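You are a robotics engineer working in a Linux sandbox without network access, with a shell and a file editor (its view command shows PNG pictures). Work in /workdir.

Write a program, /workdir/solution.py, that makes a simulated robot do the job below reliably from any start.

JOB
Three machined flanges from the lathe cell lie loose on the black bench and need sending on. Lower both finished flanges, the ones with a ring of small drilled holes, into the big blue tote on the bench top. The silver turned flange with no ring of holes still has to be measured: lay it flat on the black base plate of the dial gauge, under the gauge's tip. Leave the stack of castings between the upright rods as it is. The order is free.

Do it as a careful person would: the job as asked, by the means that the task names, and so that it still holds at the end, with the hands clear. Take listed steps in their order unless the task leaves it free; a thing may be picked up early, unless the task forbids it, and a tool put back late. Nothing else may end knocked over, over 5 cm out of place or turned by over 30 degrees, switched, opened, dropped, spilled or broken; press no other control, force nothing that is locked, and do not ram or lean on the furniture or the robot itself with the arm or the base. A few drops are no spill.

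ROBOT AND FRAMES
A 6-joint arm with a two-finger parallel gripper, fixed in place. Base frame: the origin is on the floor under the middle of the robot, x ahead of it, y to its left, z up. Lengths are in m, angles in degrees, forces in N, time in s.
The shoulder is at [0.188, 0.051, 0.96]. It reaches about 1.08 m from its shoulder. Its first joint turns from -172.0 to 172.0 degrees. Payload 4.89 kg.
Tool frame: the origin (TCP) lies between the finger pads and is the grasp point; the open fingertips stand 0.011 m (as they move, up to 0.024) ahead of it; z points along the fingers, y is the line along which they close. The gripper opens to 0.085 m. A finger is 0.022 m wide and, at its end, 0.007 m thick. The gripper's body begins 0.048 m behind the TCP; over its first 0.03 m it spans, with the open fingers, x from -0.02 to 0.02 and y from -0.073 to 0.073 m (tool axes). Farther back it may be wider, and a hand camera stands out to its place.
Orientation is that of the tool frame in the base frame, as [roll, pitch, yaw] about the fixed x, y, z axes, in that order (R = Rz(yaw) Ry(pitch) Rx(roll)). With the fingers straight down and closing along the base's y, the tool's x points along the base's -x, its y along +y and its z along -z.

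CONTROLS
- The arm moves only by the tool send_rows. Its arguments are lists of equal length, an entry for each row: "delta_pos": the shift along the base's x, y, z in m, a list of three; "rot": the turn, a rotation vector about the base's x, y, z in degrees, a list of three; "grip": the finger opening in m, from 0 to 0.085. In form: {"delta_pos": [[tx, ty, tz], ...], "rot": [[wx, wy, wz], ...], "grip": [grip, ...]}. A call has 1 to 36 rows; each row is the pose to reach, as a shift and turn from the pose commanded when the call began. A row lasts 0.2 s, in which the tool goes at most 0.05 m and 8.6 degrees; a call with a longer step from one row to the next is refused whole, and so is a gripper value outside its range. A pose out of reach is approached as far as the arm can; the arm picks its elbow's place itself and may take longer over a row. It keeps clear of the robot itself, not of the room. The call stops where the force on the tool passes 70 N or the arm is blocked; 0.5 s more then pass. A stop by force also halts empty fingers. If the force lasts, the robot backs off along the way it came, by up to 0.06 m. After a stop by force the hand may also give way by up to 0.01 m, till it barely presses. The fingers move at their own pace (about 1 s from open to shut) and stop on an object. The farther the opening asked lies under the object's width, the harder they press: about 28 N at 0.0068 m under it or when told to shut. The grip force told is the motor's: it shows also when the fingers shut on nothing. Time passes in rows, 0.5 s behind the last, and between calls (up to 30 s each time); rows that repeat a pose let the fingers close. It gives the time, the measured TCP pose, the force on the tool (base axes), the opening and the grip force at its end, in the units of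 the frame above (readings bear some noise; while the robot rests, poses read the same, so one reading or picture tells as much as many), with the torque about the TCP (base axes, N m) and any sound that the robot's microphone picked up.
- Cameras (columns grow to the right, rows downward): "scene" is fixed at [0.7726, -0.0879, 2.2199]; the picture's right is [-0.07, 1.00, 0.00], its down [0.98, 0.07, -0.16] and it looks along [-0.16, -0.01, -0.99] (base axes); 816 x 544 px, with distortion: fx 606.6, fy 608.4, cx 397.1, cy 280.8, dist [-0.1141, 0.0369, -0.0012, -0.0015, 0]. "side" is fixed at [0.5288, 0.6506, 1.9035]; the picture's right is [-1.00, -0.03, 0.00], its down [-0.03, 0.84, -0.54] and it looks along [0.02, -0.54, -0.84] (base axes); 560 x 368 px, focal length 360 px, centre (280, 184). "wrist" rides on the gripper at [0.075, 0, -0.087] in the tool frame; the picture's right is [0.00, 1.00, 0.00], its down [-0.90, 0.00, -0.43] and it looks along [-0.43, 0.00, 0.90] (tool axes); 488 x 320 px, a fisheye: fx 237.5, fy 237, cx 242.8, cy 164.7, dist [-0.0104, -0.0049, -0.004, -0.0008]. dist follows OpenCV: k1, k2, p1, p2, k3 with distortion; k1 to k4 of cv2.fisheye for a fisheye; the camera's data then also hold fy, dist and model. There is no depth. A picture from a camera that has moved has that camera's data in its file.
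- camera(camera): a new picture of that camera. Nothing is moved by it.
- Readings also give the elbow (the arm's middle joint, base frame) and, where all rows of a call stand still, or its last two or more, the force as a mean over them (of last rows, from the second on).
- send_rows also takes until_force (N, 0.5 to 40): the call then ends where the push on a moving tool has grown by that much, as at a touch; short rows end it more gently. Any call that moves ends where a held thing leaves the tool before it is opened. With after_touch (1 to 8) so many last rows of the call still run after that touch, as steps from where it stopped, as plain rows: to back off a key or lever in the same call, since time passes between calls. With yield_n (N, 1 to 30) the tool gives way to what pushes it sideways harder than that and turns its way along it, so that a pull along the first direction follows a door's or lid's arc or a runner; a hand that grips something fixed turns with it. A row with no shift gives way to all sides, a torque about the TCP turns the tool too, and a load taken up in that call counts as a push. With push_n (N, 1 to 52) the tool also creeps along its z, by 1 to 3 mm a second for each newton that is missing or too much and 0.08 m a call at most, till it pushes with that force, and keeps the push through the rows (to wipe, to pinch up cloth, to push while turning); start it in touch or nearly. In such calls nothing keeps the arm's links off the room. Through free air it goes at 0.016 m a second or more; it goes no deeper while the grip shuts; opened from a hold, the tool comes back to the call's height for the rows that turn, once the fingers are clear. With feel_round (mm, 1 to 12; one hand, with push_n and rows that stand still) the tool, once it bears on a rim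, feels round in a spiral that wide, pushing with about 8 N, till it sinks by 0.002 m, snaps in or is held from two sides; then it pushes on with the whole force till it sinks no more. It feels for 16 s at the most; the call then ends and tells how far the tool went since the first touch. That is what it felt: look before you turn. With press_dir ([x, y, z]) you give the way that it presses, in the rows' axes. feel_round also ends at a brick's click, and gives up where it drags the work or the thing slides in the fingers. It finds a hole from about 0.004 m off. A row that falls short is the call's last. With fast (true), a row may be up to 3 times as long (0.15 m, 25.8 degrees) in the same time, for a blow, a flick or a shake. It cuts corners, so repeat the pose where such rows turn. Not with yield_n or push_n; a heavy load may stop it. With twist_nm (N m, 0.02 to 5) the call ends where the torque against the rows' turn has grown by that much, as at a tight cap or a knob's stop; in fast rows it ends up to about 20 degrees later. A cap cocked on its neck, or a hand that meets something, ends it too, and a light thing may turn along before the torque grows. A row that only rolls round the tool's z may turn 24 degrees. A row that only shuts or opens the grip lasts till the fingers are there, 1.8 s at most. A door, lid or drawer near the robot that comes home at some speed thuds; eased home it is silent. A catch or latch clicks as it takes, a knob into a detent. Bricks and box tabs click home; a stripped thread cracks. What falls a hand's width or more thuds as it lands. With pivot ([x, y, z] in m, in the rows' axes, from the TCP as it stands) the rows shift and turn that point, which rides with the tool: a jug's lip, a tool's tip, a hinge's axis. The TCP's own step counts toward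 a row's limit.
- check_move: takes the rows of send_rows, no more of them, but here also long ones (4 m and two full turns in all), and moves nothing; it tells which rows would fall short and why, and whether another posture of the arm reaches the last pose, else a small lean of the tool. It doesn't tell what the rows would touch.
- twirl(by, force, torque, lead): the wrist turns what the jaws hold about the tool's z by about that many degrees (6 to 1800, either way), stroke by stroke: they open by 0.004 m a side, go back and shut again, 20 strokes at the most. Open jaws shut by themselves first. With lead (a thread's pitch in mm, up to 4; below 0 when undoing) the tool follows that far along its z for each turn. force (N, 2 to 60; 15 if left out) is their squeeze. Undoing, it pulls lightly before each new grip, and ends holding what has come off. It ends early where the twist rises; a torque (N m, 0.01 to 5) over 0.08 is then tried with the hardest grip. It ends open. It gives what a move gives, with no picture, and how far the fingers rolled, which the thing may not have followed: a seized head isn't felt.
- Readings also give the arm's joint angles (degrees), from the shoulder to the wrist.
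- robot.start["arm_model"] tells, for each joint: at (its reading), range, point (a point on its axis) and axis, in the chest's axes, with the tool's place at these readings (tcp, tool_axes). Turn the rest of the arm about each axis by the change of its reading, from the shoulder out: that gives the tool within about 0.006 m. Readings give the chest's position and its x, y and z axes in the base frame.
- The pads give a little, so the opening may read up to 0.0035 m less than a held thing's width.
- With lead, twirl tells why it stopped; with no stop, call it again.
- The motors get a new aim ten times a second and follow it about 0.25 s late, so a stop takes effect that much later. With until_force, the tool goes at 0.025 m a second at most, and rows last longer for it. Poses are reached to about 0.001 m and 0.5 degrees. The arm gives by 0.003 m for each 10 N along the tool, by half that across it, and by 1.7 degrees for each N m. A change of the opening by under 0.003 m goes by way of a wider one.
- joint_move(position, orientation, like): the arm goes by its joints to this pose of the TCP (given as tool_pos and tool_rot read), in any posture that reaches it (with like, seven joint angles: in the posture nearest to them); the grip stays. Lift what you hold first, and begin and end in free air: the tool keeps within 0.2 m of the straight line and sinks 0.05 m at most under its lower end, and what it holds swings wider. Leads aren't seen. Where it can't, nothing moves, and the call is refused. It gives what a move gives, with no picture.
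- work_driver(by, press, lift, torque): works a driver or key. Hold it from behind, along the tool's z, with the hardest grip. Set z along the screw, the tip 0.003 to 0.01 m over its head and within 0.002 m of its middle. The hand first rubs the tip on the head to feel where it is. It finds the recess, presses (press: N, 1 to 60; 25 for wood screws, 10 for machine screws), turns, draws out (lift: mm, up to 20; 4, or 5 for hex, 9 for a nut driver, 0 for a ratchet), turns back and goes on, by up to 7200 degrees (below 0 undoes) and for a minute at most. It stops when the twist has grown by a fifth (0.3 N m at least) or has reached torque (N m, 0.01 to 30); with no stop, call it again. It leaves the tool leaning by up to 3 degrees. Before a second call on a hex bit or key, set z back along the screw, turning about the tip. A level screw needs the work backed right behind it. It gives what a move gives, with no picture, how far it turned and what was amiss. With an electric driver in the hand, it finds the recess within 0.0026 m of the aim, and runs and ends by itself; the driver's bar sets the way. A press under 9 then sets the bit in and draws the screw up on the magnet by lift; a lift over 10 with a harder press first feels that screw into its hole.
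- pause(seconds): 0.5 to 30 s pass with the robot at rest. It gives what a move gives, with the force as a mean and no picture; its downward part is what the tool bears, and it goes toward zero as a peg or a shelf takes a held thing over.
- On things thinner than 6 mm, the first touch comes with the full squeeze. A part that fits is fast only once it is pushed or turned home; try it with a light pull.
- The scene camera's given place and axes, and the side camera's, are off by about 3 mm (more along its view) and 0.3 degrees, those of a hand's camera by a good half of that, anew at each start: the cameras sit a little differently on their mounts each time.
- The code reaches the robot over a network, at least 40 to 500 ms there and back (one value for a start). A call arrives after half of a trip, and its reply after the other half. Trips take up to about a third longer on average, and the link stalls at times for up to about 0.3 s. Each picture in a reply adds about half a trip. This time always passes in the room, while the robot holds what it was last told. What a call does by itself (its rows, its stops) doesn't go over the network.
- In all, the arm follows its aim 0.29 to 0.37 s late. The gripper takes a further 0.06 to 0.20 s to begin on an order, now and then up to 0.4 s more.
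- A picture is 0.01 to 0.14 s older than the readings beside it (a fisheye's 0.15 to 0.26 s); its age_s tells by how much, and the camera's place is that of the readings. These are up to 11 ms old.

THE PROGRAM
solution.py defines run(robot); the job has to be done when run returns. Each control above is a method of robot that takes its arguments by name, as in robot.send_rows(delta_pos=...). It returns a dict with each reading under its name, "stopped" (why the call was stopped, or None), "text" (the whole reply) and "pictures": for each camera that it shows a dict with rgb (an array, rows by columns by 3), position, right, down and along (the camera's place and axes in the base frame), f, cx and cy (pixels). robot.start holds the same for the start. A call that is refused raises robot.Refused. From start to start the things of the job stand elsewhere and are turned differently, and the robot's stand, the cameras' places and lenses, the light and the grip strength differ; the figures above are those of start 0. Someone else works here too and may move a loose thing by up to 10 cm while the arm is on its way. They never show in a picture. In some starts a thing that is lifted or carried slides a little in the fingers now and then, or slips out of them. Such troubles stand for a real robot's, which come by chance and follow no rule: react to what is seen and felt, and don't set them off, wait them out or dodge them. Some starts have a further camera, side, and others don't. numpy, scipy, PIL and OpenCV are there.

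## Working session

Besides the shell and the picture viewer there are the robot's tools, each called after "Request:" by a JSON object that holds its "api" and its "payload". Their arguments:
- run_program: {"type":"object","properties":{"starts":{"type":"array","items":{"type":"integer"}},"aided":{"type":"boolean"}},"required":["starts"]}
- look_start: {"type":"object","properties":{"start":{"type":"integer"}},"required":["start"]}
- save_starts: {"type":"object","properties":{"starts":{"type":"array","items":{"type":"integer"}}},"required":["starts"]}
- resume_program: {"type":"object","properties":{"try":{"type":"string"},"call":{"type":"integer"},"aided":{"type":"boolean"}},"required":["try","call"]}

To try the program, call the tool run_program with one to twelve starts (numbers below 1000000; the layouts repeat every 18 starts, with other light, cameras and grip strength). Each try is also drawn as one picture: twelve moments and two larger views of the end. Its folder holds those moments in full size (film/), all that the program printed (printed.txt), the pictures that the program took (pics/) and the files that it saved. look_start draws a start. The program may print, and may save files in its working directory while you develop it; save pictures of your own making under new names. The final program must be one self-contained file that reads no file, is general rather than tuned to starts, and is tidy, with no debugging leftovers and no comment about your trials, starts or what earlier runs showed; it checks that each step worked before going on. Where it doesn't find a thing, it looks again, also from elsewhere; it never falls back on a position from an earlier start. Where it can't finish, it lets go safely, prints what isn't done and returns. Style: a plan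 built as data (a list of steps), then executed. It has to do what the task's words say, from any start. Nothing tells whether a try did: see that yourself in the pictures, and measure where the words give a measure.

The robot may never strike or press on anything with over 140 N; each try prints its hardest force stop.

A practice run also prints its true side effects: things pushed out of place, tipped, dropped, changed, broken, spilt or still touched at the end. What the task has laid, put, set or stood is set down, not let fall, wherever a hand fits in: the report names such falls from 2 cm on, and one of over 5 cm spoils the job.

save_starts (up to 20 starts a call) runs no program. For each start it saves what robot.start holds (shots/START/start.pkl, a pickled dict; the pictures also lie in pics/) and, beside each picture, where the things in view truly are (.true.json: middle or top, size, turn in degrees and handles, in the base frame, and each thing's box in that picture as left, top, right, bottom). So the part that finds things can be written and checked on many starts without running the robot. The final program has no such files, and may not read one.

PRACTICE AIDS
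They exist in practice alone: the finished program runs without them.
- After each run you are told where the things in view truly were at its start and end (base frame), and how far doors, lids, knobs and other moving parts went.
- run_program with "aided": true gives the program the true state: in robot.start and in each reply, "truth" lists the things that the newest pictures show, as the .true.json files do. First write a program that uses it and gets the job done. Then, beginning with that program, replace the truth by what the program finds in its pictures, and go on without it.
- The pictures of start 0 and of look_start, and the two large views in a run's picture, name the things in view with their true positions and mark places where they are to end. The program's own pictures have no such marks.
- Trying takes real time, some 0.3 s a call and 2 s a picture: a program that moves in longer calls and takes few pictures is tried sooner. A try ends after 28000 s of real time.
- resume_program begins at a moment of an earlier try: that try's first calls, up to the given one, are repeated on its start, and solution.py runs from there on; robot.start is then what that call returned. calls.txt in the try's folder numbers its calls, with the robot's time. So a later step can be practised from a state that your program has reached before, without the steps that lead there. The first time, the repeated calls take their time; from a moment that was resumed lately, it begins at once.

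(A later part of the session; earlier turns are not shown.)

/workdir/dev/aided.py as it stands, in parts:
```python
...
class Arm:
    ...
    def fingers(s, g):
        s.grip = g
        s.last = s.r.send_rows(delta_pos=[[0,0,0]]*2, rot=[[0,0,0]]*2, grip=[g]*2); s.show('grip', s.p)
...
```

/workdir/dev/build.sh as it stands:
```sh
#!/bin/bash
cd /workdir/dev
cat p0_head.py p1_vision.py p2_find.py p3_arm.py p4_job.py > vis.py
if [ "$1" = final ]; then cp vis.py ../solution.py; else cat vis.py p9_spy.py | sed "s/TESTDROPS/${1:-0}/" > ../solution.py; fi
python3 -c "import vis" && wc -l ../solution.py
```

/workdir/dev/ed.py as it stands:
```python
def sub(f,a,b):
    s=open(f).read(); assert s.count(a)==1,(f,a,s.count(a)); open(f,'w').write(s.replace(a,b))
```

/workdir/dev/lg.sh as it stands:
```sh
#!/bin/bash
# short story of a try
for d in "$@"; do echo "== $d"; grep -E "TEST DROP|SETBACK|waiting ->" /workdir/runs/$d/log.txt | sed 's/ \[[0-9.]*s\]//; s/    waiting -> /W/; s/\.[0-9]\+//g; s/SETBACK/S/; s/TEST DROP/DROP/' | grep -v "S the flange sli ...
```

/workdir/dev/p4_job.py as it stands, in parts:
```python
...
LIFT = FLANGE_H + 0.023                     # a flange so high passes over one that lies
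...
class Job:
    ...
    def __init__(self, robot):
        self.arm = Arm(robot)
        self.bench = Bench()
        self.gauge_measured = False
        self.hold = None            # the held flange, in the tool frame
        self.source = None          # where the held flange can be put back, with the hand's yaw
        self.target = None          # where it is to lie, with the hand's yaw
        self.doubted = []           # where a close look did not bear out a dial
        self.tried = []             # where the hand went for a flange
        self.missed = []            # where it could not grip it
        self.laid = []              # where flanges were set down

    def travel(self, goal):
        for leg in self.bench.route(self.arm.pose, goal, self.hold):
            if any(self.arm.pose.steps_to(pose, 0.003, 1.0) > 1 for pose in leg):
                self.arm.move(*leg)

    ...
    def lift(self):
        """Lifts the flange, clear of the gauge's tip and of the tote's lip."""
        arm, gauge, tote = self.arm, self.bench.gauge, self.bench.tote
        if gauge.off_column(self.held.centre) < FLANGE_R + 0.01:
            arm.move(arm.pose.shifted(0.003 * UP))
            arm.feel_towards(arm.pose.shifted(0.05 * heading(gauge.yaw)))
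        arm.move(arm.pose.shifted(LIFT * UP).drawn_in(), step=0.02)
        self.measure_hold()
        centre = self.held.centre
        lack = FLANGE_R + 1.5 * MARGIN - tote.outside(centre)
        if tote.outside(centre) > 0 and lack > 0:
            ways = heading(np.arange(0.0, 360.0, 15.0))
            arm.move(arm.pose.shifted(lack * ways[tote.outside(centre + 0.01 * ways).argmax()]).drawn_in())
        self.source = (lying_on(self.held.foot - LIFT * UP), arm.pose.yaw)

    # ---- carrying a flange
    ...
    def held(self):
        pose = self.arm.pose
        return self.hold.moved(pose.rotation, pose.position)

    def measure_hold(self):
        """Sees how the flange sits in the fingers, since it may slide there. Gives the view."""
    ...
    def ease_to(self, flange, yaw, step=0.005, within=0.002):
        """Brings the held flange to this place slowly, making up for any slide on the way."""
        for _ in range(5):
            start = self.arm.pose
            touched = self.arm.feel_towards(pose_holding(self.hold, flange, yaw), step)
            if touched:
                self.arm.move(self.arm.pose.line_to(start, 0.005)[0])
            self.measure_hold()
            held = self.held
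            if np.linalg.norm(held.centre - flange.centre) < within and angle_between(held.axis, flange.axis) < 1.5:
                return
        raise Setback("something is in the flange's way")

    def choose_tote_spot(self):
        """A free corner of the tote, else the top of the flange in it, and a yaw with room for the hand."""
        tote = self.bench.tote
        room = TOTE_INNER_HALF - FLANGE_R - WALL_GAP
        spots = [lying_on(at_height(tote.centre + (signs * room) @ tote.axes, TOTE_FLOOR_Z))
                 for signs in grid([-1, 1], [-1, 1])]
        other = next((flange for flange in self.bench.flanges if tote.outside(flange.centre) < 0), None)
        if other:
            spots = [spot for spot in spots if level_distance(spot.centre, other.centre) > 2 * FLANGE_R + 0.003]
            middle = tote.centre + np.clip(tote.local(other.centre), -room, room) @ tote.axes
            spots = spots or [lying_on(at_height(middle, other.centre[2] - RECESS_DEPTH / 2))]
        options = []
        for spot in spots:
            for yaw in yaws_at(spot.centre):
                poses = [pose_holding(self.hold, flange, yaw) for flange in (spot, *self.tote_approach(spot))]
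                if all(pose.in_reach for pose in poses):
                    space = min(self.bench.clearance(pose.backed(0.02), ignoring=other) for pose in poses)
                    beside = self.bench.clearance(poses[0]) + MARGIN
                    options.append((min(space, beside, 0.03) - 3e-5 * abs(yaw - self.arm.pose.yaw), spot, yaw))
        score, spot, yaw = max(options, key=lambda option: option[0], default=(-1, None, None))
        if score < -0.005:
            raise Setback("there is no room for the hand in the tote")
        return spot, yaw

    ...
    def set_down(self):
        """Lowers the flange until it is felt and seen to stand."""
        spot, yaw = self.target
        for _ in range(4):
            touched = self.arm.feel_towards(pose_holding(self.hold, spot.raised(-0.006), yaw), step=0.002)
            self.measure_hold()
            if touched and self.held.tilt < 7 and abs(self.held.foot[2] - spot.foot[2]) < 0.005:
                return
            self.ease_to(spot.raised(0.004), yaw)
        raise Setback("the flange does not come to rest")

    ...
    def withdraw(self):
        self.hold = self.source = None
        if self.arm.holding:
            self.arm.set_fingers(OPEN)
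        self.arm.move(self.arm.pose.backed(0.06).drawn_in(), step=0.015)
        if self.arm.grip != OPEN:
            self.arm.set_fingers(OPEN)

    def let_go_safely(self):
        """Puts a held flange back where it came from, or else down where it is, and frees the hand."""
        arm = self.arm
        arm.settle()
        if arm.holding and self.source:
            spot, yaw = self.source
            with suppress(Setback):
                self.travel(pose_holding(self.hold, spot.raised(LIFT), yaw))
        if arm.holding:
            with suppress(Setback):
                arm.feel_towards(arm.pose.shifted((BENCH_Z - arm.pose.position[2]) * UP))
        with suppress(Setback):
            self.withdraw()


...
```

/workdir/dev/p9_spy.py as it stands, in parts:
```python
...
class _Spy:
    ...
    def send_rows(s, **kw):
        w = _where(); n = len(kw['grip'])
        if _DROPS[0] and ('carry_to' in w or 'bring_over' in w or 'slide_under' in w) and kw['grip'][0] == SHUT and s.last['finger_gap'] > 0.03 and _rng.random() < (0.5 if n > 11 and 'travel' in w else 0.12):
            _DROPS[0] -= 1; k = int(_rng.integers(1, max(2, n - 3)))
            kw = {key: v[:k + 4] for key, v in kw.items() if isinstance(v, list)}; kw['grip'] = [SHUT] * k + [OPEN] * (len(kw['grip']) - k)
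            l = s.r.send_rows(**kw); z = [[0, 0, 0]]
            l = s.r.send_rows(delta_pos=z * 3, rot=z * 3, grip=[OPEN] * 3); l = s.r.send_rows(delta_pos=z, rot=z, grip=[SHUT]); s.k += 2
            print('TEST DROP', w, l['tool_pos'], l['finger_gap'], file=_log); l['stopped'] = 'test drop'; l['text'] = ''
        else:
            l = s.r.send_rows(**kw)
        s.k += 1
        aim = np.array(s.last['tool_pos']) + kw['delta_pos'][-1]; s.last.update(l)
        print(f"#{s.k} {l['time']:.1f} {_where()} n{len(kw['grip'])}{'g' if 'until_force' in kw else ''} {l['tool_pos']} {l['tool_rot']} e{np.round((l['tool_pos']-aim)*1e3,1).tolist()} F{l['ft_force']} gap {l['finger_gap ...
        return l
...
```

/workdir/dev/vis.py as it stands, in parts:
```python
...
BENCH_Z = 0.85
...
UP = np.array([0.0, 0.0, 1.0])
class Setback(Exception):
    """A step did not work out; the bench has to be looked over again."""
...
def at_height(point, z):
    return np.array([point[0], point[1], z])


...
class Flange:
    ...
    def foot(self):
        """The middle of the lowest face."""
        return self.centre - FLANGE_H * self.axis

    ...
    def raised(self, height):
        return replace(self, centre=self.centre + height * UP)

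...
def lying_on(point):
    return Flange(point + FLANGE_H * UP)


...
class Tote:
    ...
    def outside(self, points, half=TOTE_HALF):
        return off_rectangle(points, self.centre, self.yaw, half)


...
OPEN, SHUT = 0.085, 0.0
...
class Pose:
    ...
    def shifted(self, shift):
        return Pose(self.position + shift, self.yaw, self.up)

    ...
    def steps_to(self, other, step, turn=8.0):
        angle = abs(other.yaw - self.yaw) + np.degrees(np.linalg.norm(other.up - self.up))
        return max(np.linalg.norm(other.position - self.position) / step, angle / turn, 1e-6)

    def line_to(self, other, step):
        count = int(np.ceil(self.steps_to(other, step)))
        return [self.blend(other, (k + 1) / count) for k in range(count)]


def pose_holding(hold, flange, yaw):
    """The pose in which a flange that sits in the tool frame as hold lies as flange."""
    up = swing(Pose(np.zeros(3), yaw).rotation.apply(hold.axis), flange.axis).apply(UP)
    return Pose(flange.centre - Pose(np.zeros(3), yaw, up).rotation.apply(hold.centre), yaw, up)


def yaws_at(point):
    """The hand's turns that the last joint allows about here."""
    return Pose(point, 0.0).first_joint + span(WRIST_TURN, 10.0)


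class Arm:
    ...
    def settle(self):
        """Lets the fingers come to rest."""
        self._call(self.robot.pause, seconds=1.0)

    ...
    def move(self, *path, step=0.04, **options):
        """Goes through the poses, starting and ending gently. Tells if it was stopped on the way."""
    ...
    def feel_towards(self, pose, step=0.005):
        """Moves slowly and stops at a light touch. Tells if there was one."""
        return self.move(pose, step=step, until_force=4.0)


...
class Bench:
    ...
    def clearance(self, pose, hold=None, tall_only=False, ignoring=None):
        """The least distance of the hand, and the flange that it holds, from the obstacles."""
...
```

```bash
cd /workdir/dev; cat > e9.py <<'EOF'
from ed import sub
f='p4_job.py'
sub(f,'''        self.source = None          # where the held flange can be put back, with the hand's yaw
''','')
sub(f,'''        self.source = (lying_on(self.held.foot - LIFT * UP), arm.pose.yaw)
''','')
sub(f,'self.hold = self.source = None','self.hold = None')
sub(f,'''            touched = self.arm.feel_towards(pose_holding(self.hold, flange, yaw), step)
            if touched:
                self.arm.move(self.arm.pose.line_to(start, 0.005)[0])
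            self.measure_hold()
''','''            if self.arm.feel_towards(pose_holding(self.hold, flange, yaw), step):
                self.back_off(start)
            self.measure_hold()
''')
sub(f,'''    def choose_tote_spot(self):''','''    def back_off(self, start):
        """After a touch, takes the flange a little way back, and up by as much as it has sunk in the fingers."""
        back, before = self.arm.pose.line_to(start, 0.008)[0], self.held
        self.measure_hold()
        sunk = before.foot[2] - self.held.foot[2]
        self.arm.move(back.shifted((max(sunk, 0.0) + 0.001) * UP))

    def choose_tote_spot(self):''')
sub(f,'''            self.ease_to(spot.raised(0.004), yaw)
        raise Setback("the flange does not come to rest")''','''            self.arm.move(self.arm.pose.shifted(0.008 * UP))
            self.ease_to(spot.raised(0.004), yaw)
        raise Setback("the flange does not come to rest")''')
s=open(f).read()
a=s.index('    def let_go_safely'); b=s.index('        if arm.holding:\n            with suppress')
s=s[:a]+'''    def carry_back(self):
        """Takes the held flange over the nearest place on the bench where one has lain and that is free."""
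        spots = [lying_on(at_height(place, BENCH_Z)) for place in self.tried if self.bench.tote.outside(place) > 0]
        poses = [pose_holding(self.hold, spot, yaw) for spot in spots for yaw in yaws_at(spot.centre)]
        for pose in sorted(poses, key=lambda pose: self.arm.pose.steps_to(pose, 0.04)):
            if pose.shifted(LIFT * UP).in_reach and self.bench.clearance(pose, self.hold) > 0.002:
                return self.travel(pose.shifted(LIFT * UP))

    def let_go_safely(self):
        """Sets a held flange down on the bench, or else where it is, and frees the hand."""
        arm = self.arm
        arm.settle()
        if arm.holding and self.hold:
            with suppress(Setback):
                self.carry_back()
'''+s[b:]
open(f,'w').write(s)
f='p9_spy.py'
sub(f,'''            l = s.r.send_rows(**kw); z = [[0, 0, 0]]
''','''            z = [[0, 0, 0]]
            if 'carry_to_gauge' in w and s.last['tool_pos'][2] < 1.0:
                s.r.send_rows(delta_pos=[[0, 0, 0.03 * i] for i in range(1, 6)], rot=z * 5, grip=[SHUT] * 5); s.k += 1
            l = s.r.send_rows(**kw)
''')
sub(f,"""_rng.random() < (0.5 if n > 11 and 'travel' in w else 0.12)""","""_rng.random() < ((0.7 if 'gauge' in w else 0.45) if n > 11 and 'travel' in w else 0.06)""")
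sub(f,"print('TEST DROP', w, l['tool_pos'], l['finger_gap'], file=_log)","print('TEST DROP', w, [round(x * 1e3) for x in l['tool_pos']], file=_log)")
EOF
python3 e9.py && ./build.sh 6; sed -n '/def let_go_safely/,/^# ---/p' p4_job.py
```

```text
1299 ../solution.py
    def let_go_safely(self):
        """Sets a held flange down on the bench, or else where it is, and frees the hand."""
        arm = self.arm
        arm.settle()
        if arm.holding and self.hold:
            with suppress(Setback):
                self.carry_back()
        if arm.holding:
            with suppress(Setback):
                arm.feel_towards(arm.pose.shifted((BENCH_Z - arm.pose.position[2]) * UP))
        with suppress(Setback):
            self.withdraw()


# ------------------------------------------------------------------ the plan
```

Request:
{"api": "run_program", "payload": {"starts": [206,207,208,209,210,211,212,213]}}

```text
start 206: the program ran to its end; ended at 970 s after 384 calls; force stops 0; side effects: flange on the floor; picture: runs/012_start206/film.png
truly, at the start (base frame, m): drilled flange middle [0.58, -0.135, 0.866], turned -90.0 degrees; finished parts box middle [0.624, 0.278, 0.94], turned -167.0 degrees; drilled flange middle [0.58, -0.32, 0.866], turned -90.0 degrees; turned flange middle [0.518, -0.581, 0.866], turned -93.0 degrees; gauge table top [0.875, -0.15, 0.89], turned -90.0 degrees
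truly, at the end (base frame, m): drilled flange middle [0.713, 0.267, 0.87], turned -112.0 degrees; finished parts box middle [0.622, 0.285, 0.94], turned -168.0 degrees; drilled flange middle [0.531, 0.303, 0.87], turned -175.0 degrees; turned flange middle [0.179, -0.411, 0.016], turned -30.0 degrees; gauge table top [0.875, -0.15, 0.89], turned -90.0 degrees; gauge plunger middle [0.947, -0.15, 1.052], slid to -0.0 (shut 0.0, open 0.018); dial gauge middle [0.905, -0.15, 0.98], turned -90.0 degrees; cast flange middle [0.91, -0.465, 1.089], turned 44.0 degrees; cast flange middle [0.91, -0.465, 1.115], turned 90.0 degrees; cast flange middle [0.91, -0.466, 1.063], turned -23.0 degrees; cast flange middle [0.91, -0.465, 1.037], turned -90.0 degrees; cast flange middle [0.91, -0.466, 1.141], turned 157.0 degrees; cast flange middle [0.909, -0.465, 1.011], turned -136.0 degrees; cast flange middle [0.91, -0.465, 1.167], turned -136.0 degrees; cast flange middle [0.91, -0.466, 0.985], turned 157.0 degrees; cast flange middle [0.91, -0.465, 1.193], turned -90.0 degrees
truly, parts that move: gauge plunger slides from 0 (shut) to 18 (open) mm: -0 at the start, -0 to -0 on the way, -0 at the end; gauge needle turns from -5 (shut) to 660 (open) degrees: -0 at the start, -0 to -0 on the way, -0 at the end
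Could not carry a drilled flange into the tote: the flange slipped out of the fingers.
Could not lift a drilled flange: the flange slipped out of the fingers.
Could not carry a drilled flange into the tote: the flange slipped out of the fingers.
Could not lift a drilled flange: the flange slipped out of the fingers.
Could not carry a drilled flange into the tote: the flange slipped out of the fingers.
Could not carry a drilled flange into the tote: the flange slipped out of the fingers.
Could not carry the plain flange to the gauge: the flange slipped out of the fingers.
Not done: the plain flange is not under the gauge.

start 207: the program ran to its end; ended at 917 s after 415 calls; force stops 0; side effects: flange was dropped, not set down; picture: runs/012_start207/film.png
truly, at the start (base frame, m): drilled flange middle [0.58, -0.085, 0.866], turned -90.0 degrees; finished parts box middle [0.595, 0.212, 0.94], turned -179.0 degrees; drilled flange middle [0.58, -0.27, 0.866], turned -90.0 degrees; turned flange middle [0.627, -0.499, 0.866], turned -19.0 degrees; gauge table top [0.875, -0.1, 0.89], turned -90.0 degrees
truly, at the end (base frame, m): drilled flange middle [0.508, 0.172, 0.87], turned -79.0 degrees; finished parts box middle [0.595, 0.211, 0.94], turned -179.0 degrees; drilled flange middle [0.683, 0.247, 0.87], turned 138.0 degrees; turned flange middle [0.874, -0.1, 0.906], turned -151.0 degrees; gauge table top [0.875, -0.1, 0.89], turned -90.0 degrees
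truly, parts that move: gauge plunger slides from 0 (shut) to 18 (open) mm: -0 at the start, -0 to 5.5 on the way, 2 at the end; gauge needle turns from -5 (shut) to 660 (open) degrees: -0 at the start, -0 to 71 on the way, 71 at the end
Could not carry a drilled flange into the tote: the flange slipped out of the fingers.
Could not carry a drilled flange into the tote: the flange slipped out of the fingers.
Could not carry the plain flange to the gauge: the flange slipped out of the fingers.
Could not carry the plain flange to the gauge: the flange slipped out of the fingers.
Could not carry the plain flange to the gauge: the flange slipped out of the fingers.
Could not slide the plain flange under the tip: the flange is not properly in the fingers.
Could not grip the plain flange: the fingers do not get into the flange.
Done.

start 208: the program ran to its end; ended at 727 s after 284 calls; force stops 0; side effects: none; picture: runs/012_start208/film.png
truly, at the start (base frame, m): drilled flange middle [0.53, -0.135, 0.866], turned -90.0 degrees; finished parts box middle [0.571, 0.176, 0.94], turned -10.0 degrees; drilled flange middle [0.53, -0.32, 0.866], turned -90.0 degrees; turned flange middle [0.497, -0.539, 0.866], turned 7.0 degrees; gauge table top [0.825, -0.15, 0.89], turned -90.0 degrees
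truly, at the end (base frame, m): drilled flange middle [0.663, 0.197, 0.87], turned -97.0 degrees; finished parts box middle [0.571, 0.176, 0.94], turned -10.0 degrees; drilled flange middle [0.479, 0.154, 0.87], turned -128.0 degrees; turned flange middle [0.826, -0.15, 0.906], turned 10.0 degrees; gauge table top [0.825, -0.15, 0.89], turned -90.0 degrees; gauge plunger middle [0.897, -0.15, 1.054], slid to 0.002 (shut 0.0, open 0.018); gauge needle middle [0.883, -0.159, 1.021], turned to 71.0 degrees (shut -5.0, open 660.0); dial gauge middle [0.855, -0.15, 0.98], turned -90.0 degrees; cast flange middle [0.86, -0.465, 1.089], turned 44.0 degrees; cast flange middle [0.86, -0.466, 1.063], turned -23.0 degrees; cast flange middle [0.86, -0.465, 1.115], turned 90.0 degrees; cast flange middle [0.86, -0.465, 1.037], turned -90.0 degrees; cast flange middle [0.86, -0.466, 1.141], turned 157.0 degrees; cast flange middle [0.86, -0.465, 1.011], turned -136.0 degrees; cast flange middle [0.86, -0.465, 1.167], turned -136.0 degrees; cast flange middle [0.861, -0.466, 0.985], turned 157.0 degrees
truly, parts that move: gauge plunger slides from 0 (shut) to 18 (open) mm: -0 at the start, -0 to 4.1 on the way, 2 at the end; gauge needle turns from -5 (shut) to 660 (open) degrees: -0 at the start, -0 to 71 on the way, 71 at the end
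Could not lift a drilled flange: the flange slipped out of the fingers.
Could not carry a drilled flange into the tote: the flange slipped out of the fingers.
Could not carry a drilled flange into the tote: the flange slipped out of the fingers.
Could not lift the plain flange: the flange slipped out of the fingers.
Done.

start 209: the program ran to its end; ended at 467 s after 206 calls; force stops 0; side effects: flange was dropped, not set down; picture: runs/012_start209/film.png
truly, at the start (base frame, m): drilled flange middle [0.58, -0.135, 0.866], turned -90.0 degrees; finished parts box middle [0.697, 0.232, 0.94], turned 97.0 degrees; drilled flange middle [0.58, -0.32, 0.866], turned -90.0 degrees; turned flange middle [0.632, -0.63, 0.866], turned -82.0 degrees; gauge table top [0.875, -0.15, 0.89], turned -90.0 degrees
truly, at the end (base frame, m): drilled flange middle [0.723, 0.323, 0.87], turned -85.0 degrees; finished parts box middle [0.697, 0.232, 0.94], turned 97.0 degrees; drilled flange middle [0.67, 0.141, 0.87], turned -92.0 degrees; turned flange middle [0.874, -0.152, 0.906], turned -55.0 degrees; gauge table top [0.875, -0.15, 0.89], turned -90.0 degrees; gauge plunger middle [0.947, -0.15, 1.054], slid to 0.002 (shut 0.0, open 0.018); gauge needle middle [0.933, -0.159, 1.021], turned to 71.0 degrees (shut -5.0, open 660.0); dial gauge middle [0.905, -0.15, 0.98], turned -90.0 degrees; cast flange middle [0.91, -0.465, 1.089], turned 44.0 degrees; cast flange middle [0.91, -0.466, 1.063], turned -23.0 degrees; cast flange middle [0.91, -0.465, 1.115], turned 90.0 degrees; cast flange middle [0.91, -0.465, 1.037], turned -90.0 degrees; cast flange middle [0.91, -0.466, 1.141], turned 157.0 degrees; cast flange middle [0.91,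 -0.465, 1.011], turned -136.0 degrees; cast flange middle [0.91, -0.465, 1.167], turned -136.0 degrees; cast flange middle [0.911, -0.466, 0.985], turned 157.0 degrees
truly, parts that move: gauge plunger slides from 0 (shut) to 18 (open) mm: -0 at the start, -0 to 6.4 on the way, 2 at the end; gauge needle turns from -5 (shut) to 660 (open) degrees: -0 at the start, -0 to 71 on the way, 71 at the end; parts scale tare button slides from 0 (shut) to 2 (open) mm: -0 at the start, -0 to -0 on the way, -0 at the end
Could not carry the plain flange to the gauge: the flange slipped out of the fingers.
Could not carry the plain flange to the gauge: the flange slipped out of the fingers.
Done.

start 210: the program ran to its end; ended at 1507 s after 668 calls; force stops 0; side effects: flange was dropped, not set down; flange was dropped, not set down; flange was dropped, not set down; picture: runs/012_start210/film.png
truly, at the start (base frame, m): drilled flange middle [0.543, -0.108, 0.866], turned 132.0 degrees; finished parts box middle [0.554, 0.284, 0.94], turned 72.0 degrees; drilled flange middle [0.499, -0.343, 0.866], turned -93.0 degrees; turned flange middle [0.572, -0.624, 0.866], turned 9.0 degrees; gauge table top [0.825, -0.15, 0.89], turned -90.0 degrees
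truly, at the end (base frame, m): drilled flange middle [0.523, 0.126, 0.93], turned 149.0 degrees; finished parts box middle [0.549, 0.273, 0.94], turned 72.0 degrees; drilled flange middle [0.547, 0.244, 0.875], turned -37.0 degrees; turned flange middle [0.825, -0.15, 0.906], turned -58.0 degrees; gauge table top [0.825, -0.15, 0.89], turned -90.0 degrees; bronze bush middle [0.9, 0.283, 0.864], turned -70.0 degrees; bronze bush middle [0.9, 0.325, 0.864], turned -90.0 degrees; bronze bush middle [0.9, 0.241, 0.864], turned -50.0 degrees; bronze bush middle [0.945, 0.305, 0.864], turned -30.0 degrees; bronze bush middle [0.945, 0.263, 0.864], turned -10.0 degrees; rubber stamp middle [0.72, 0.65, 0.889], turned -90.0 degrees; ink pad middle [0.918, 0.51, 0.858], turned 180.0 degrees
truly, parts that move: gauge plunger slides from 0 (shut) to 18 (open) mm: -0 at the start, -0 to 5.2 on the way, 2 at the end; gauge needle turns from -5 (shut) to 660 (open) degrees: -0 at the start, -0 to 71 on the way, 71 at the end
Could not carry a drilled flange into the tote: the flange slipped out of the fingers.
Could not bring a drilled flange over its spot: something is in the flange's way.
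Could not carry a drilled flange into the tote: the flange slipped out of the fingers.
Could not grip a drilled flange: the fingers do not get into the flange.
Could not grip the plain flange: the flange cannot be gripped where it lies.
Could not carry the plain flange to the gauge: the flange slipped out of the fingers.
Could not carry the plain flange to the gauge: the flange slipped out of the fingers.
Could not carry the plain flange to the gauge: the flange slipped out of the fingers.
Could not grip the plain flange: the flange cannot be gripped where it lies.
Not done: a drilled flange is not in the tote.

start 211: the program ran to its end; ended at 618 s after 247 calls; force stops 0; side effects: flange was dropped, not set down; picture: runs/012_start211/film.png
truly, at the start (base frame, m): drilled flange middle [0.615, -0.073, 0.866], turned 97.0 degrees; finished parts box middle [0.669, 0.253, 0.94], turned -92.0 degrees; drilled flange middle [0.601, -0.299, 0.866], turned 103.0 degrees; turned flange middle [0.7, -0.548, 0.866], turned 6.0 degrees; gauge table top [0.875, -0.1, 0.89], turned -90.0 degrees
truly, at the end (base frame, m): drilled flange middle [0.708, 0.339, 0.87], turned 87.0 degrees; finished parts box middle [0.669, 0.253, 0.94], turned -92.0 degrees; drilled flange middle [0.63, 0.168, 0.87], turned 97.0 degrees; turned flange middle [0.873, -0.102, 0.906], turned 9.0 degrees; gauge table top [0.875, -0.1, 0.89], turned -90.0 degrees; gauge plunger middle [0.947, -0.1, 1.054], slid to 0.002 (shut 0.0, open 0.018); gauge needle middle [0.933, -0.109, 1.021], turned to 71.0 degrees (shut -5.0, open 660.0); dial gauge middle [0.905, -0.1, 0.98], turned -90.0 degrees; cast flange middle [0.91, -0.415, 1.089], turned 44.0 degrees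; cast flange middle [0.91, -0.415, 1.115], turned 90.0 degrees; cast flange middle [0.91, -0.416, 1.063], turned -23.0 degrees; cast flange middle [0.91, -0.415, 1.037], turned -90.0 degrees; cast flange middle [0.91, -0.416, 1.141], turned 157.0 degrees; cast flange middle [0.91, -0.415, 1.011], turned -136.0 degrees; cast flange middle [0.91, -0.415, 1.167], turned -136.0 degrees; cast flange middle [0.911, -0.416, 0.985], turned 157.0 degrees
truly, parts that move: gauge plunger slides from 0 (shut) to 18 (open) mm: -0 at the start, -0 to 6.5 on the way, 2 at the end; gauge needle turns from -5 (shut) to 660 (open) degrees: -0 at the start, -0 to 71 on the way, 71 at the end; parts scale tare button slides from 0 (shut) to 2 (open) mm: -0 at the start, -0 to -0 on the way, -0 at the end
Could not bring a drilled flange over its spot: the flange slipped out of the fingers.
Could not carry the plain flange to the gauge: the flange slipped out of the fingers.
Could not carry the plain flange to the gauge: the flange slipped out of the fingers.
Done.

start 212: the program ran to its end; ended at 839 s after 355 calls; force stops 0; side effects: flange was dropped, not set down; picture: runs/012_start212/film.png
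truly, at the start (base frame, m): drilled flange middle [0.63, -0.135, 0.866], turned -90.0 degrees; finished parts box middle [0.61, 0.152, 0.94], turned -90.0 degrees; drilled flange middle [0.588, -0.355, 0.866], turned -84.0 degrees; turned flange middle [0.67, -0.58, 0.866], turned 91.0 degrees; gauge table top [0.925, -0.15, 0.89], turned -90.0 degrees
truly, at the end (base frame, m): drilled flange middle [0.58, 0.066, 0.87], turned -103.0 degrees; finished parts box middle [0.61, 0.151, 0.94], turned -90.0 degrees; drilled flange middle [0.646, 0.237, 0.87], turned -10.0 degrees; turned flange middle [0.924, -0.153, 0.906], turned -24.0 degrees; gauge table top [0.925, -0.15, 0.89], turned -90.0 degrees; bronze bush middle [1.0, 0.241, 0.864], turned -50.0 degrees; bronze bush middle [1.0, 0.283, 0.864], turned -70.0 degrees; bronze bush middle [1.0, 0.325, 0.864], turned -90.0 degrees
truly, parts that move: gauge plunger slides from 0 (shut) to 18 (open) mm: -0 at the start, -0 to 6.5 on the way, 2 at the end; gauge needle turns from -5 (shut) to 660 (open) degrees: -0 at the start, -0 to 71 on the way, 71 at the end
Could not carry a drilled flange into the tote: the flange slipped out of the fingers.
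Could not carry a drilled flange into the tote: the flange slipped out of the fingers.
Could not bring a drilled flange over its spot: the flange slipped out of the fingers.
Could not carry a drilled flange into the tote: the flange slipped out of the fingers.
Could not carry the plain flange to the gauge: the flange slipped out of the fingers.
Could not carry the plain flange to the gauge: the flange slipped out of the fingers.
Done.

start 213: the program ran to its end; ended at 1419 s after 547 calls; force stops 0; side effects: flange was dropped, not set down; picture: runs/012_start213/film.png
truly, at the start (base frame, m): drilled flange middle [0.612, -0.147, 0.866], turned -174.0 degrees; finished parts box middle [0.649, 0.137, 0.94], turned 3.0 degrees; drilled flange middle [0.554, -0.375, 0.866], turned 165.0 degrees; turned flange middle [0.688, -0.618, 0.866], turned -11.0 degrees; gauge table top [0.875, -0.2, 0.89], turned -90.0 degrees
truly, at the end (base frame, m): drilled flange middle [0.734, 0.178, 0.87], turned -179.0 degrees; finished parts box middle [0.649, 0.137, 0.94], turned 3.0 degrees; drilled flange middle [0.593, -0.011, 1.046], turned 125.0 degrees; turned flange middle [0.874, -0.2, 0.906], turned -148.0 degrees; gauge table top [0.875, -0.2, 0.89], turned -90.0 degrees; gauge needle middle [0.933, -0.209, 1.021], turned to 71.0 degrees (shut -5.0, open 660.0); gauge plunger middle [0.947, -0.2, 1.054], slid to 0.002 (shut 0.0, open 0.018); bronze bush middle [0.95, 0.191, 0.864], turned -50.0 degrees; dial gauge middle [0.905, -0.2, 0.98], turned -90.0 degrees; bronze bush middle [0.95, 0.233, 0.864], turned -70.0 degrees
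truly, parts that move: gauge plunger slides from 0 (shut) to 18 (open) mm: -0 at the start, -0 to 4.8 on the way, 2 at the end; gauge needle turns from -5 (shut) to 660 (open) degrees: -0 at the start, -0 to 71 on the way, 71 at the end; parts scale tare button slides from 0 (shut) to 2 (open) mm: -0 at the start, -0 to -0 on the way, -0 at the end
Could not carry a drilled flange into the tote: the flange slipped out of the fingers.
Could not carry the plain flange to the gauge: the flange slipped out of the fingers.
Could not carry the plain flange to the gauge: the flange slipped out of the fingers.
Could not carry the plain flange to the gauge: the flange slipped out of the fingers.
Could not carry the plain flange to the gauge: the flange slipped out of the fingers.
Could not carry the plain flange to the gauge: the flange slipped out of the fingers.
Not done: a drilled flange is not in the tote.
```

```bash
cd /workdir/dev; N=16 ./lg.sh 012_start2{06,07,09,10,11,12,13}; grep -h "TEST DROP" ../runs/011*/log.txt | cut -c11-80 | tr '\n' ';'
```

```text
== 012_start206
W(F([578, -135, 882] t0 D), F([578, -320, 882] t0 D), F([516, -581, 883] t0))
DROP carry_to_tote>travel [632, 233, 1095]
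W(F([606, 37, 882] t0 D), F([579, -321, 882] t0 D), F([517, -581, 883] t0))
W(F([608, 36, 882] t0 D), F([579, -321, 882] t0 D), F([516, -581, 882] t0))
DROP carry_to_tote>ease_to [630, 271, 966]
W(F([646, 297, 885] t0 D), F([579, -321, 882] t0 D), F([516, -581, 883] t0))
W(F([652, 300, 885] t0 D), F([578, -321, 882] t0 D), F([516, -581, 883] t0))
DROP carry_to_tote>travel [624, 250, 925]
W(F([661, 281, 885] t0 D), F([579, -320, 882] t0 D), F([516, -581, 883] t0))
DROP carry_to_tote>travel [620, 255, 930]
W(F([654, 275, 885] t0 D), F([578, -321, 882] t0 D), F([516, -581, 882] t0))
DROP carry_to_gauge>travel [643, -250, 1084]
S there is no clear way
W()
== 012_start207
W(F([579, -85, 882] t0 D), F([578, -269, 883] t0 D), F([626, -498, 883] t0))
DROP carry_to_tote>travel [596, 183, 1088]
W(F([623, 177, 886] t0 D), F([579, -270, 882] t0 D), F([626, -498, 883] t0))
DROP carry_to_tote>travel [606, -228, 1078]
W(F([612, -232, 882] t0 D), F([626, -498, 883] t0))
DROP carry_to_gauge>travel [612, -368, 1083]
W(F([657, -482, 883] t0))
DROP carry_to_gauge>travel [670, -213, 1084]
W(F([665, -339, 883] t0))
DROP carry_to_gauge>travel [654, -224, 1083]
W(F([663, -326, 883] t0))
DROP slide_under_tip>ease_to [788, -104, 937]
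S the flange is not properly in the fingers
S a move fell short: stopped in row 4: the held thing left the tool; the commanded pose is now the measured one
W(F([802, -103, 922] t0))
S the fingers do not get into the flange
== 012_start209
W(F([578, -136, 882] t0 D), F([579, -320, 882] t0 D), F([631, -630, 883] t0))
DROP carry_to_gauge>travel [661, -296, 1082]
W(F([635, -379, 882] t0))
DROP carry_to_gauge>travel [587, -384, 1083]
W(F([679, -376, 882] t0))
W()
== 012_start210
W(F([541, -109, 882] t0 D), F([498, -343, 882] t0 D), F([571, -624, 883] t0))
DROP carry_to_tote>travel [566, 269, 1089]
S there is no clear way
W(F([497, -343, 882] t0 D), F([570, -624, 883] t0))
S something is in the flange's way
S there is no clear way
W(F([540, -108, 882] t0 D), F([571, -624, 883] t0))
DROP carry_to_tote>ease_to [555, 276, 929]
S there is no clear way
W(F([546, 244, 889] t12 D), F([570, -624, 883] t0))
S the fingers do not get into the flange
W(F([936, -530, 952] t15 U), F([571, -624, 883] t0))
S the flange cannot be gripped where it lies
S there is no clear way
W(F([570, -624, 883] t0))
DROP carry_to_gauge>travel [558, -490, 1085]
== 012_start211
W(F([613, -73, 882] t0 D), F([600, -299, 882] t0 D), F([699, -548, 882] t0))
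DROP bring_over_spot>ease_to [680, 218, 922]
W(F([654, 204, 888] t7 D), F([699, -547, 882] t0))
DROP carry_to_gauge>travel [631, -295, 1085]
W(F([564, -430, 882] t0))
DROP carry_to_gauge>travel [578, -310, 1081]
W(F([555, -411, 882] t0))
W()
== 012_start212
W(F([628, -135, 882] t0 D), F([586, -355, 882] t0 D), F([668, -580, 883] t0))
DROP carry_to_tote>travel [594, 91, 1090]
W(F([616, 64, 886] t0 D), F([586, -355, 882] t0 D), F([668, -580, 883] t0))
DROP carry_to_tote>travel [581, 211, 1090]
W(F([579, 212, 887] t7 D), F([668, -580, 883] t0))
DROP bring_over_spot>ease_to [662, 186, 918]
W(F([646, 217, 888] t6 D), F([668, -580, 883] t0))
DROP carry_to_tote>travel [581, 211, 930]
W(F([632, 214, 888] t6 D), F([667, -580, 883] t0))
DROP carry_to_gauge>travel [620, -577, 1082]
W(F([575, -589, 883] t0))
DROP carry_to_gauge>travel [743, -156, 1083]
W(F([755, -152, 887] t8))
W()
== 012_start213
W(F([611, -147, 882] t0 D), F([553, -374, 882] t0 D), F([687, -617, 883] t0))
DROP carry_to_tote>travel [655, 99, 1090]
S there is no clear way
W(F([687, -617, 883] t0))
DROP carry_to_gauge>travel [695, -210, 1081]
S there is no clear way
W(F([730, -296, 888] t11))
DROP carry_to_gauge>travel [694, -205, 1084]
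S there is no clear way
W(F([737, -219, 888] t12))
DROP carry_to_gauge>travel [701, -220, 1084]
S there is no clear way
W(F([742, -209, 888] t13))
DROP carry_to_gauge>travel [724, -253, 1084]
S there is no clear way
W(F([744, -225, 888] t13))
carry_to_tote>travel [0.6313, 0.2994, 1.0893] 0.0002;carry_to_tote>travel [0.6665, -0.1003, 1.0866] 0.0002;slide_under_tip>ease_to [0.8359, -0.1508, 0.9398] 0.0;carry_to_tote>travel [0.629, -0.0273, 1.0902] 0.0;slide_under_tip>ease_to [0.8057, -0.154, 0.939] 0.0146;carry_to_gauge>travel [0.7053, -0.1689, 0.9358] 0.0001;slide_under_tip>ease_to [0.8241, -0.1516, 0.927] 0.0787;carry_to_tote>travel [0.5696, 0.2735, 1.0888] 0.0001;bring_over_spot>ease_to [0.5362, 0.2521, 0.9206] 0.0001;carry_to_tote>travel [0.6455, -0.3882, 1.0882] 0.0;carry_to_tote>travel [0.631, -0.3556, 1.0905] 0.0;carry_to_tote>travel [0.6748, 0.0859, 1.0899] 0.0003;carry_to_tote>travel [0.6758, -0.0244, 1.0912] 0.0;carry_to_tote>travel [0.6739, 0.1159, 1.089] 0.0003;carry_to_tote>travel [0.6741, 0.1174, 0.9275] 0.0001;carry_to_tote>travel [0.6532, 0.3258, 1.0927] 0.0001;carry_to_gauge>travel [0.5067, -0.6069, 0.9322] 0.0002;carry_to_gauge>travel [0.6048, -0.3517, 0.9334] 0.0;
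```

```bash
cd /workdir/runs; N=16 ../dev/lg.sh 012_start208; n=$(grep -n "release>withdraw" 012_start209/log.txt | tail -1 | cut -d: -f1); sed -n "$((n-16)),$((n+3))p" 012_start209/log.txt | grep -v " pic " | cut -c1-170; ls 012_start209 | grep -v pkl; grep -ril "dropped" 012_start209 | head
```

```text
== 012_start208
W(F([528, -135, 882] t0 D), F([528, -320, 882] t0 D), F([496, -539, 883] t0))
W(F([529, -318, 882] t0 D), F([496, -539, 882] t0))
W(F([553, -310, 882] t0 D), F([496, -538, 882] t0))
DROP carry_to_tote>travel [597, -282, 1090]
W(F([577, -288, 882] t0 D), F([496, -539, 883] t0))
W(F([478, -534, 883] t0))
DROP slide_under_tip>ease_to [776, -150, 917]
W()
    fit_flange -> (F([840.1, -151.7, 931.0] t8.7), 0.838) [0.0s]
    hold [0.2, -50.7, -14.9] [-0.1, -0.3]
#177 399.6 slide_under_tip>ease_to n13g [0.8272, -0.1527, 0.9232] [171.2, 0.1, -89.8] e[-0.2, -0.8, -0.3] F[-0.1, 0.0, -7.0] gap 0.0784 41.5 
    fit_flange -> (F([879.5, -152.6, 930.2] t8.9), 0.848) [0.0s]
    hold [0.0, -50.7, -14.9] [-0.3, -0.1]
#179 402.1 slide_under_tip>ease_to n8g [0.8239, -0.1515, 0.9117] [179.9, 0.4, -89.3] e[0.1, 0.5, 0.7] F[0.2, -0.1, -7.4] gap 0.0784 41.7 
    fit_flange -> (F([874.7, -151.2, 926.5] t0.4), 0.854) [0.0s]
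    hold [0.2, -50.8, -14.9] [-0.2, -0.2]
#181 404.4 set_down n11g [0.8234, -0.152, 0.9071] [-179.6, 0.3, -89.2] e[-0.3, -0.2, 6.2] F[0.9, -0.3, -4.6] gap 0.0784 42.0 stopped in row 7: the force on the tool chang
    fit_flange -> (F([874.1, -152.0, 922.2] t0.1), 0.833) [0.0s]
    hold [0.6, -50.8, -14.8] [-0.3, -0.3]
#183 405.9 release>withdraw n2 [0.8237, -0.152, 0.9073] [-179.6, 0.3, -89.2] e[0.3, 0.0, 0.2] F[0.3, 0.1, 0.0] gap 0.0853 0.0 
#184 408.6 release>withdraw n10 [0.8233, -0.1527, 0.9671] [-179.6, 0.3, -89.2] e[0.0, -0.4, -0.2] F[0.2, -0.4, 0.2] gap 0.0853 0.1 
    fit_flange -> (F([874.2, -151.8, 921.5] t0.4), 0.915) [0.0s]
    fit_flange -> (F([874.1, -152.1, 921.3] t0.0), 0.919) [0.0s]
calls.txt
film
film.png
log.txt
pics
printed.txt
solution.py
```

```bash
cd /workdir/runs; for d in 012_start207 012_start210; do n=$(grep -n "SETBACK the fingers do not" $d/log.txt | head -1 | cut -d: -f1); sed -n "$((n-17)),$((n))p" $d/log.txt | grep -v hole_ev | cut -c1-165; done
```

```text
#337 748.9 grip>travel n6 [0.7141, -0.1041, 1.0008] [-164.7, -0.9, -88.4] e[0.4, -1.7, 0.2] F[-0.6, -0.3, -0.4] gap 0.0 19.4 
#338 pic 124 wrist grip 
    fit_flange -> (F([786.9, -101.9, 922.0] t15.3), 0.896) [0.0s]
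    fit_flange -> (F([785.5, -102.2, 922.1] t0.0), 0.274) [0.0s]
#339 751.2 grip>reach_into n7 [0.7323, -0.1024, 0.9307] [-164.6, -0.8, -88.8] e[-0.7, 0.8, -0.3] F[-0.5, 0.7, -0.4] gap 0.0 19.2 
#340 pic 125 wrist grip>reach_into 
    fit_flange -> (F([786.9, -101.9, 922.0] t15.3), 0.000) [0.0s]
    choose_grasp -> (F([0.0, -49.7, -15.0] t180.0), 91.581) [0.2s]
#341 753.7 grip>travel n7 [0.7322, -0.1028, 1.0] [-164.6, -0.8, -88.8] e[-0.1, -0.4, -0.5] F[-0.5, -0.1, 0.4] gap 0.0 19.0 
#342 755.6 grip>travel n6 [0.7148, -0.1026, 1.0012] [-164.6, -0.8, -88.8] e[0.9, 0.1, 0.7] F[-0.2, -0.4, -0.3] gap 0.0 18.8 
#343 pic 126 wrist grip 
    fit_flange -> (F([746.2, -103.7, 911.1] t24.3), 0.295) [0.0s]
    fit_flange -> (F([750.9, -109.9, 922.0] t0.0), 0.000) [0.1s]
    fit_flange -> (F([748.8, -101.9, 889.5] t15.9), 0.874) [0.1s]
    fit_flange -> (F([748.2, -101.7, 900.7] t0.0), 0.350) [0.1s]
SETBACK the fingers do not get into the flange
    fit_flange -> (F([547.0, 246.4, 891.2] t10.2 D), 0.945) [0.0s]
#299 636.9 grip>reach_into n6 [0.5419, 0.2001, 0.9188] [-169.7, 1.1, 172.9] e[1.1, -1.1, 0.1] F[0.7, -0.5, -0.1] gap 0.0852 0.0 
#300 638.6 grip>reach_into n12g [0.5417, 0.1981, 0.9087] [-169.7, 1.1, 172.9] e[1.0, 2.9, 23.5] F[0.4, 0.4, 0.2] gap 0.0852 0.0 stopped in row 6: the force on the to
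#301 640.5 grip>reach_into n6 [0.5405, 0.2021, 0.9232] [-170.3, 0.8, 172.9] e[-0.4, 0.2, 0.6] F[0.2, 0.0, -0.2] gap 0.0852 0.1 
    choose_grasp -> (F([0.0, 49.7, -15.0] t180.0 D), -7.272) [0.1s]
#302 642.6 grip>travel n7 [0.5413, 0.2023, 0.9938] [-170.3, 0.8, 172.9] e[0.8, 0.2, 0.3] F[-0.8, 0.1, -0.6] gap 0.0852 0.1 
#303 644.5 grip>travel n6 [0.5408, 0.2149, 0.994] [-169.7, 1.1, 172.9] e[-0.4, 0.2, 0.5] F[0.2, 1.1, 0.1] gap 0.0852 0.1 
#304 pic 124 wrist grip 
    fit_flange -> (F([546.7, 246.1, 891.1] t10.2 D), 0.995) [0.0s]
    fit_flange -> (F([546.7, 244.0, 891.1] t0.0 D), 0.369) [0.0s]
#305 646.8 grip>reach_into n7 [0.5398, 0.2014, 0.9224] [-169.7, 1.1, 172.3] e[-0.8, -0.3, -0.1] F[-0.2, 0.0, -0.6] gap 0.0852 0.0 
#306 pic 125 wrist grip>reach_into 
    fit_flange -> (F([547.3, 246.1, 891.2] t10.2 D), 0.952) [0.0s]
#307 648.8 grip>reach_into n6 [0.5411, 0.2011, 0.9182] [-169.8, 0.6, 172.8] e[-0.1, 0.1, -0.5] F[0.2, 0.3, 0.4] gap 0.0852 0.0 
#308 650.6 grip>reach_into n12g [0.5416, 0.1998, 0.9058] [-169.7, 0.6, 172.8] e[0.7, 4.8, 20.5] F[0.3, 1.2, 0.7] gap 0.0852 0.1 stopped in row 6: the force on the to
#309 652.6 grip>reach_into n7 [0.5413, 0.2012, 0.9219] [-170.1, 1.2, 172.8] e[0.1, -0.5, -0.8] F[0.2, 0.5, -1.4] gap 0.0852 0.1 
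SETBACK the fingers do not get into the flange
```

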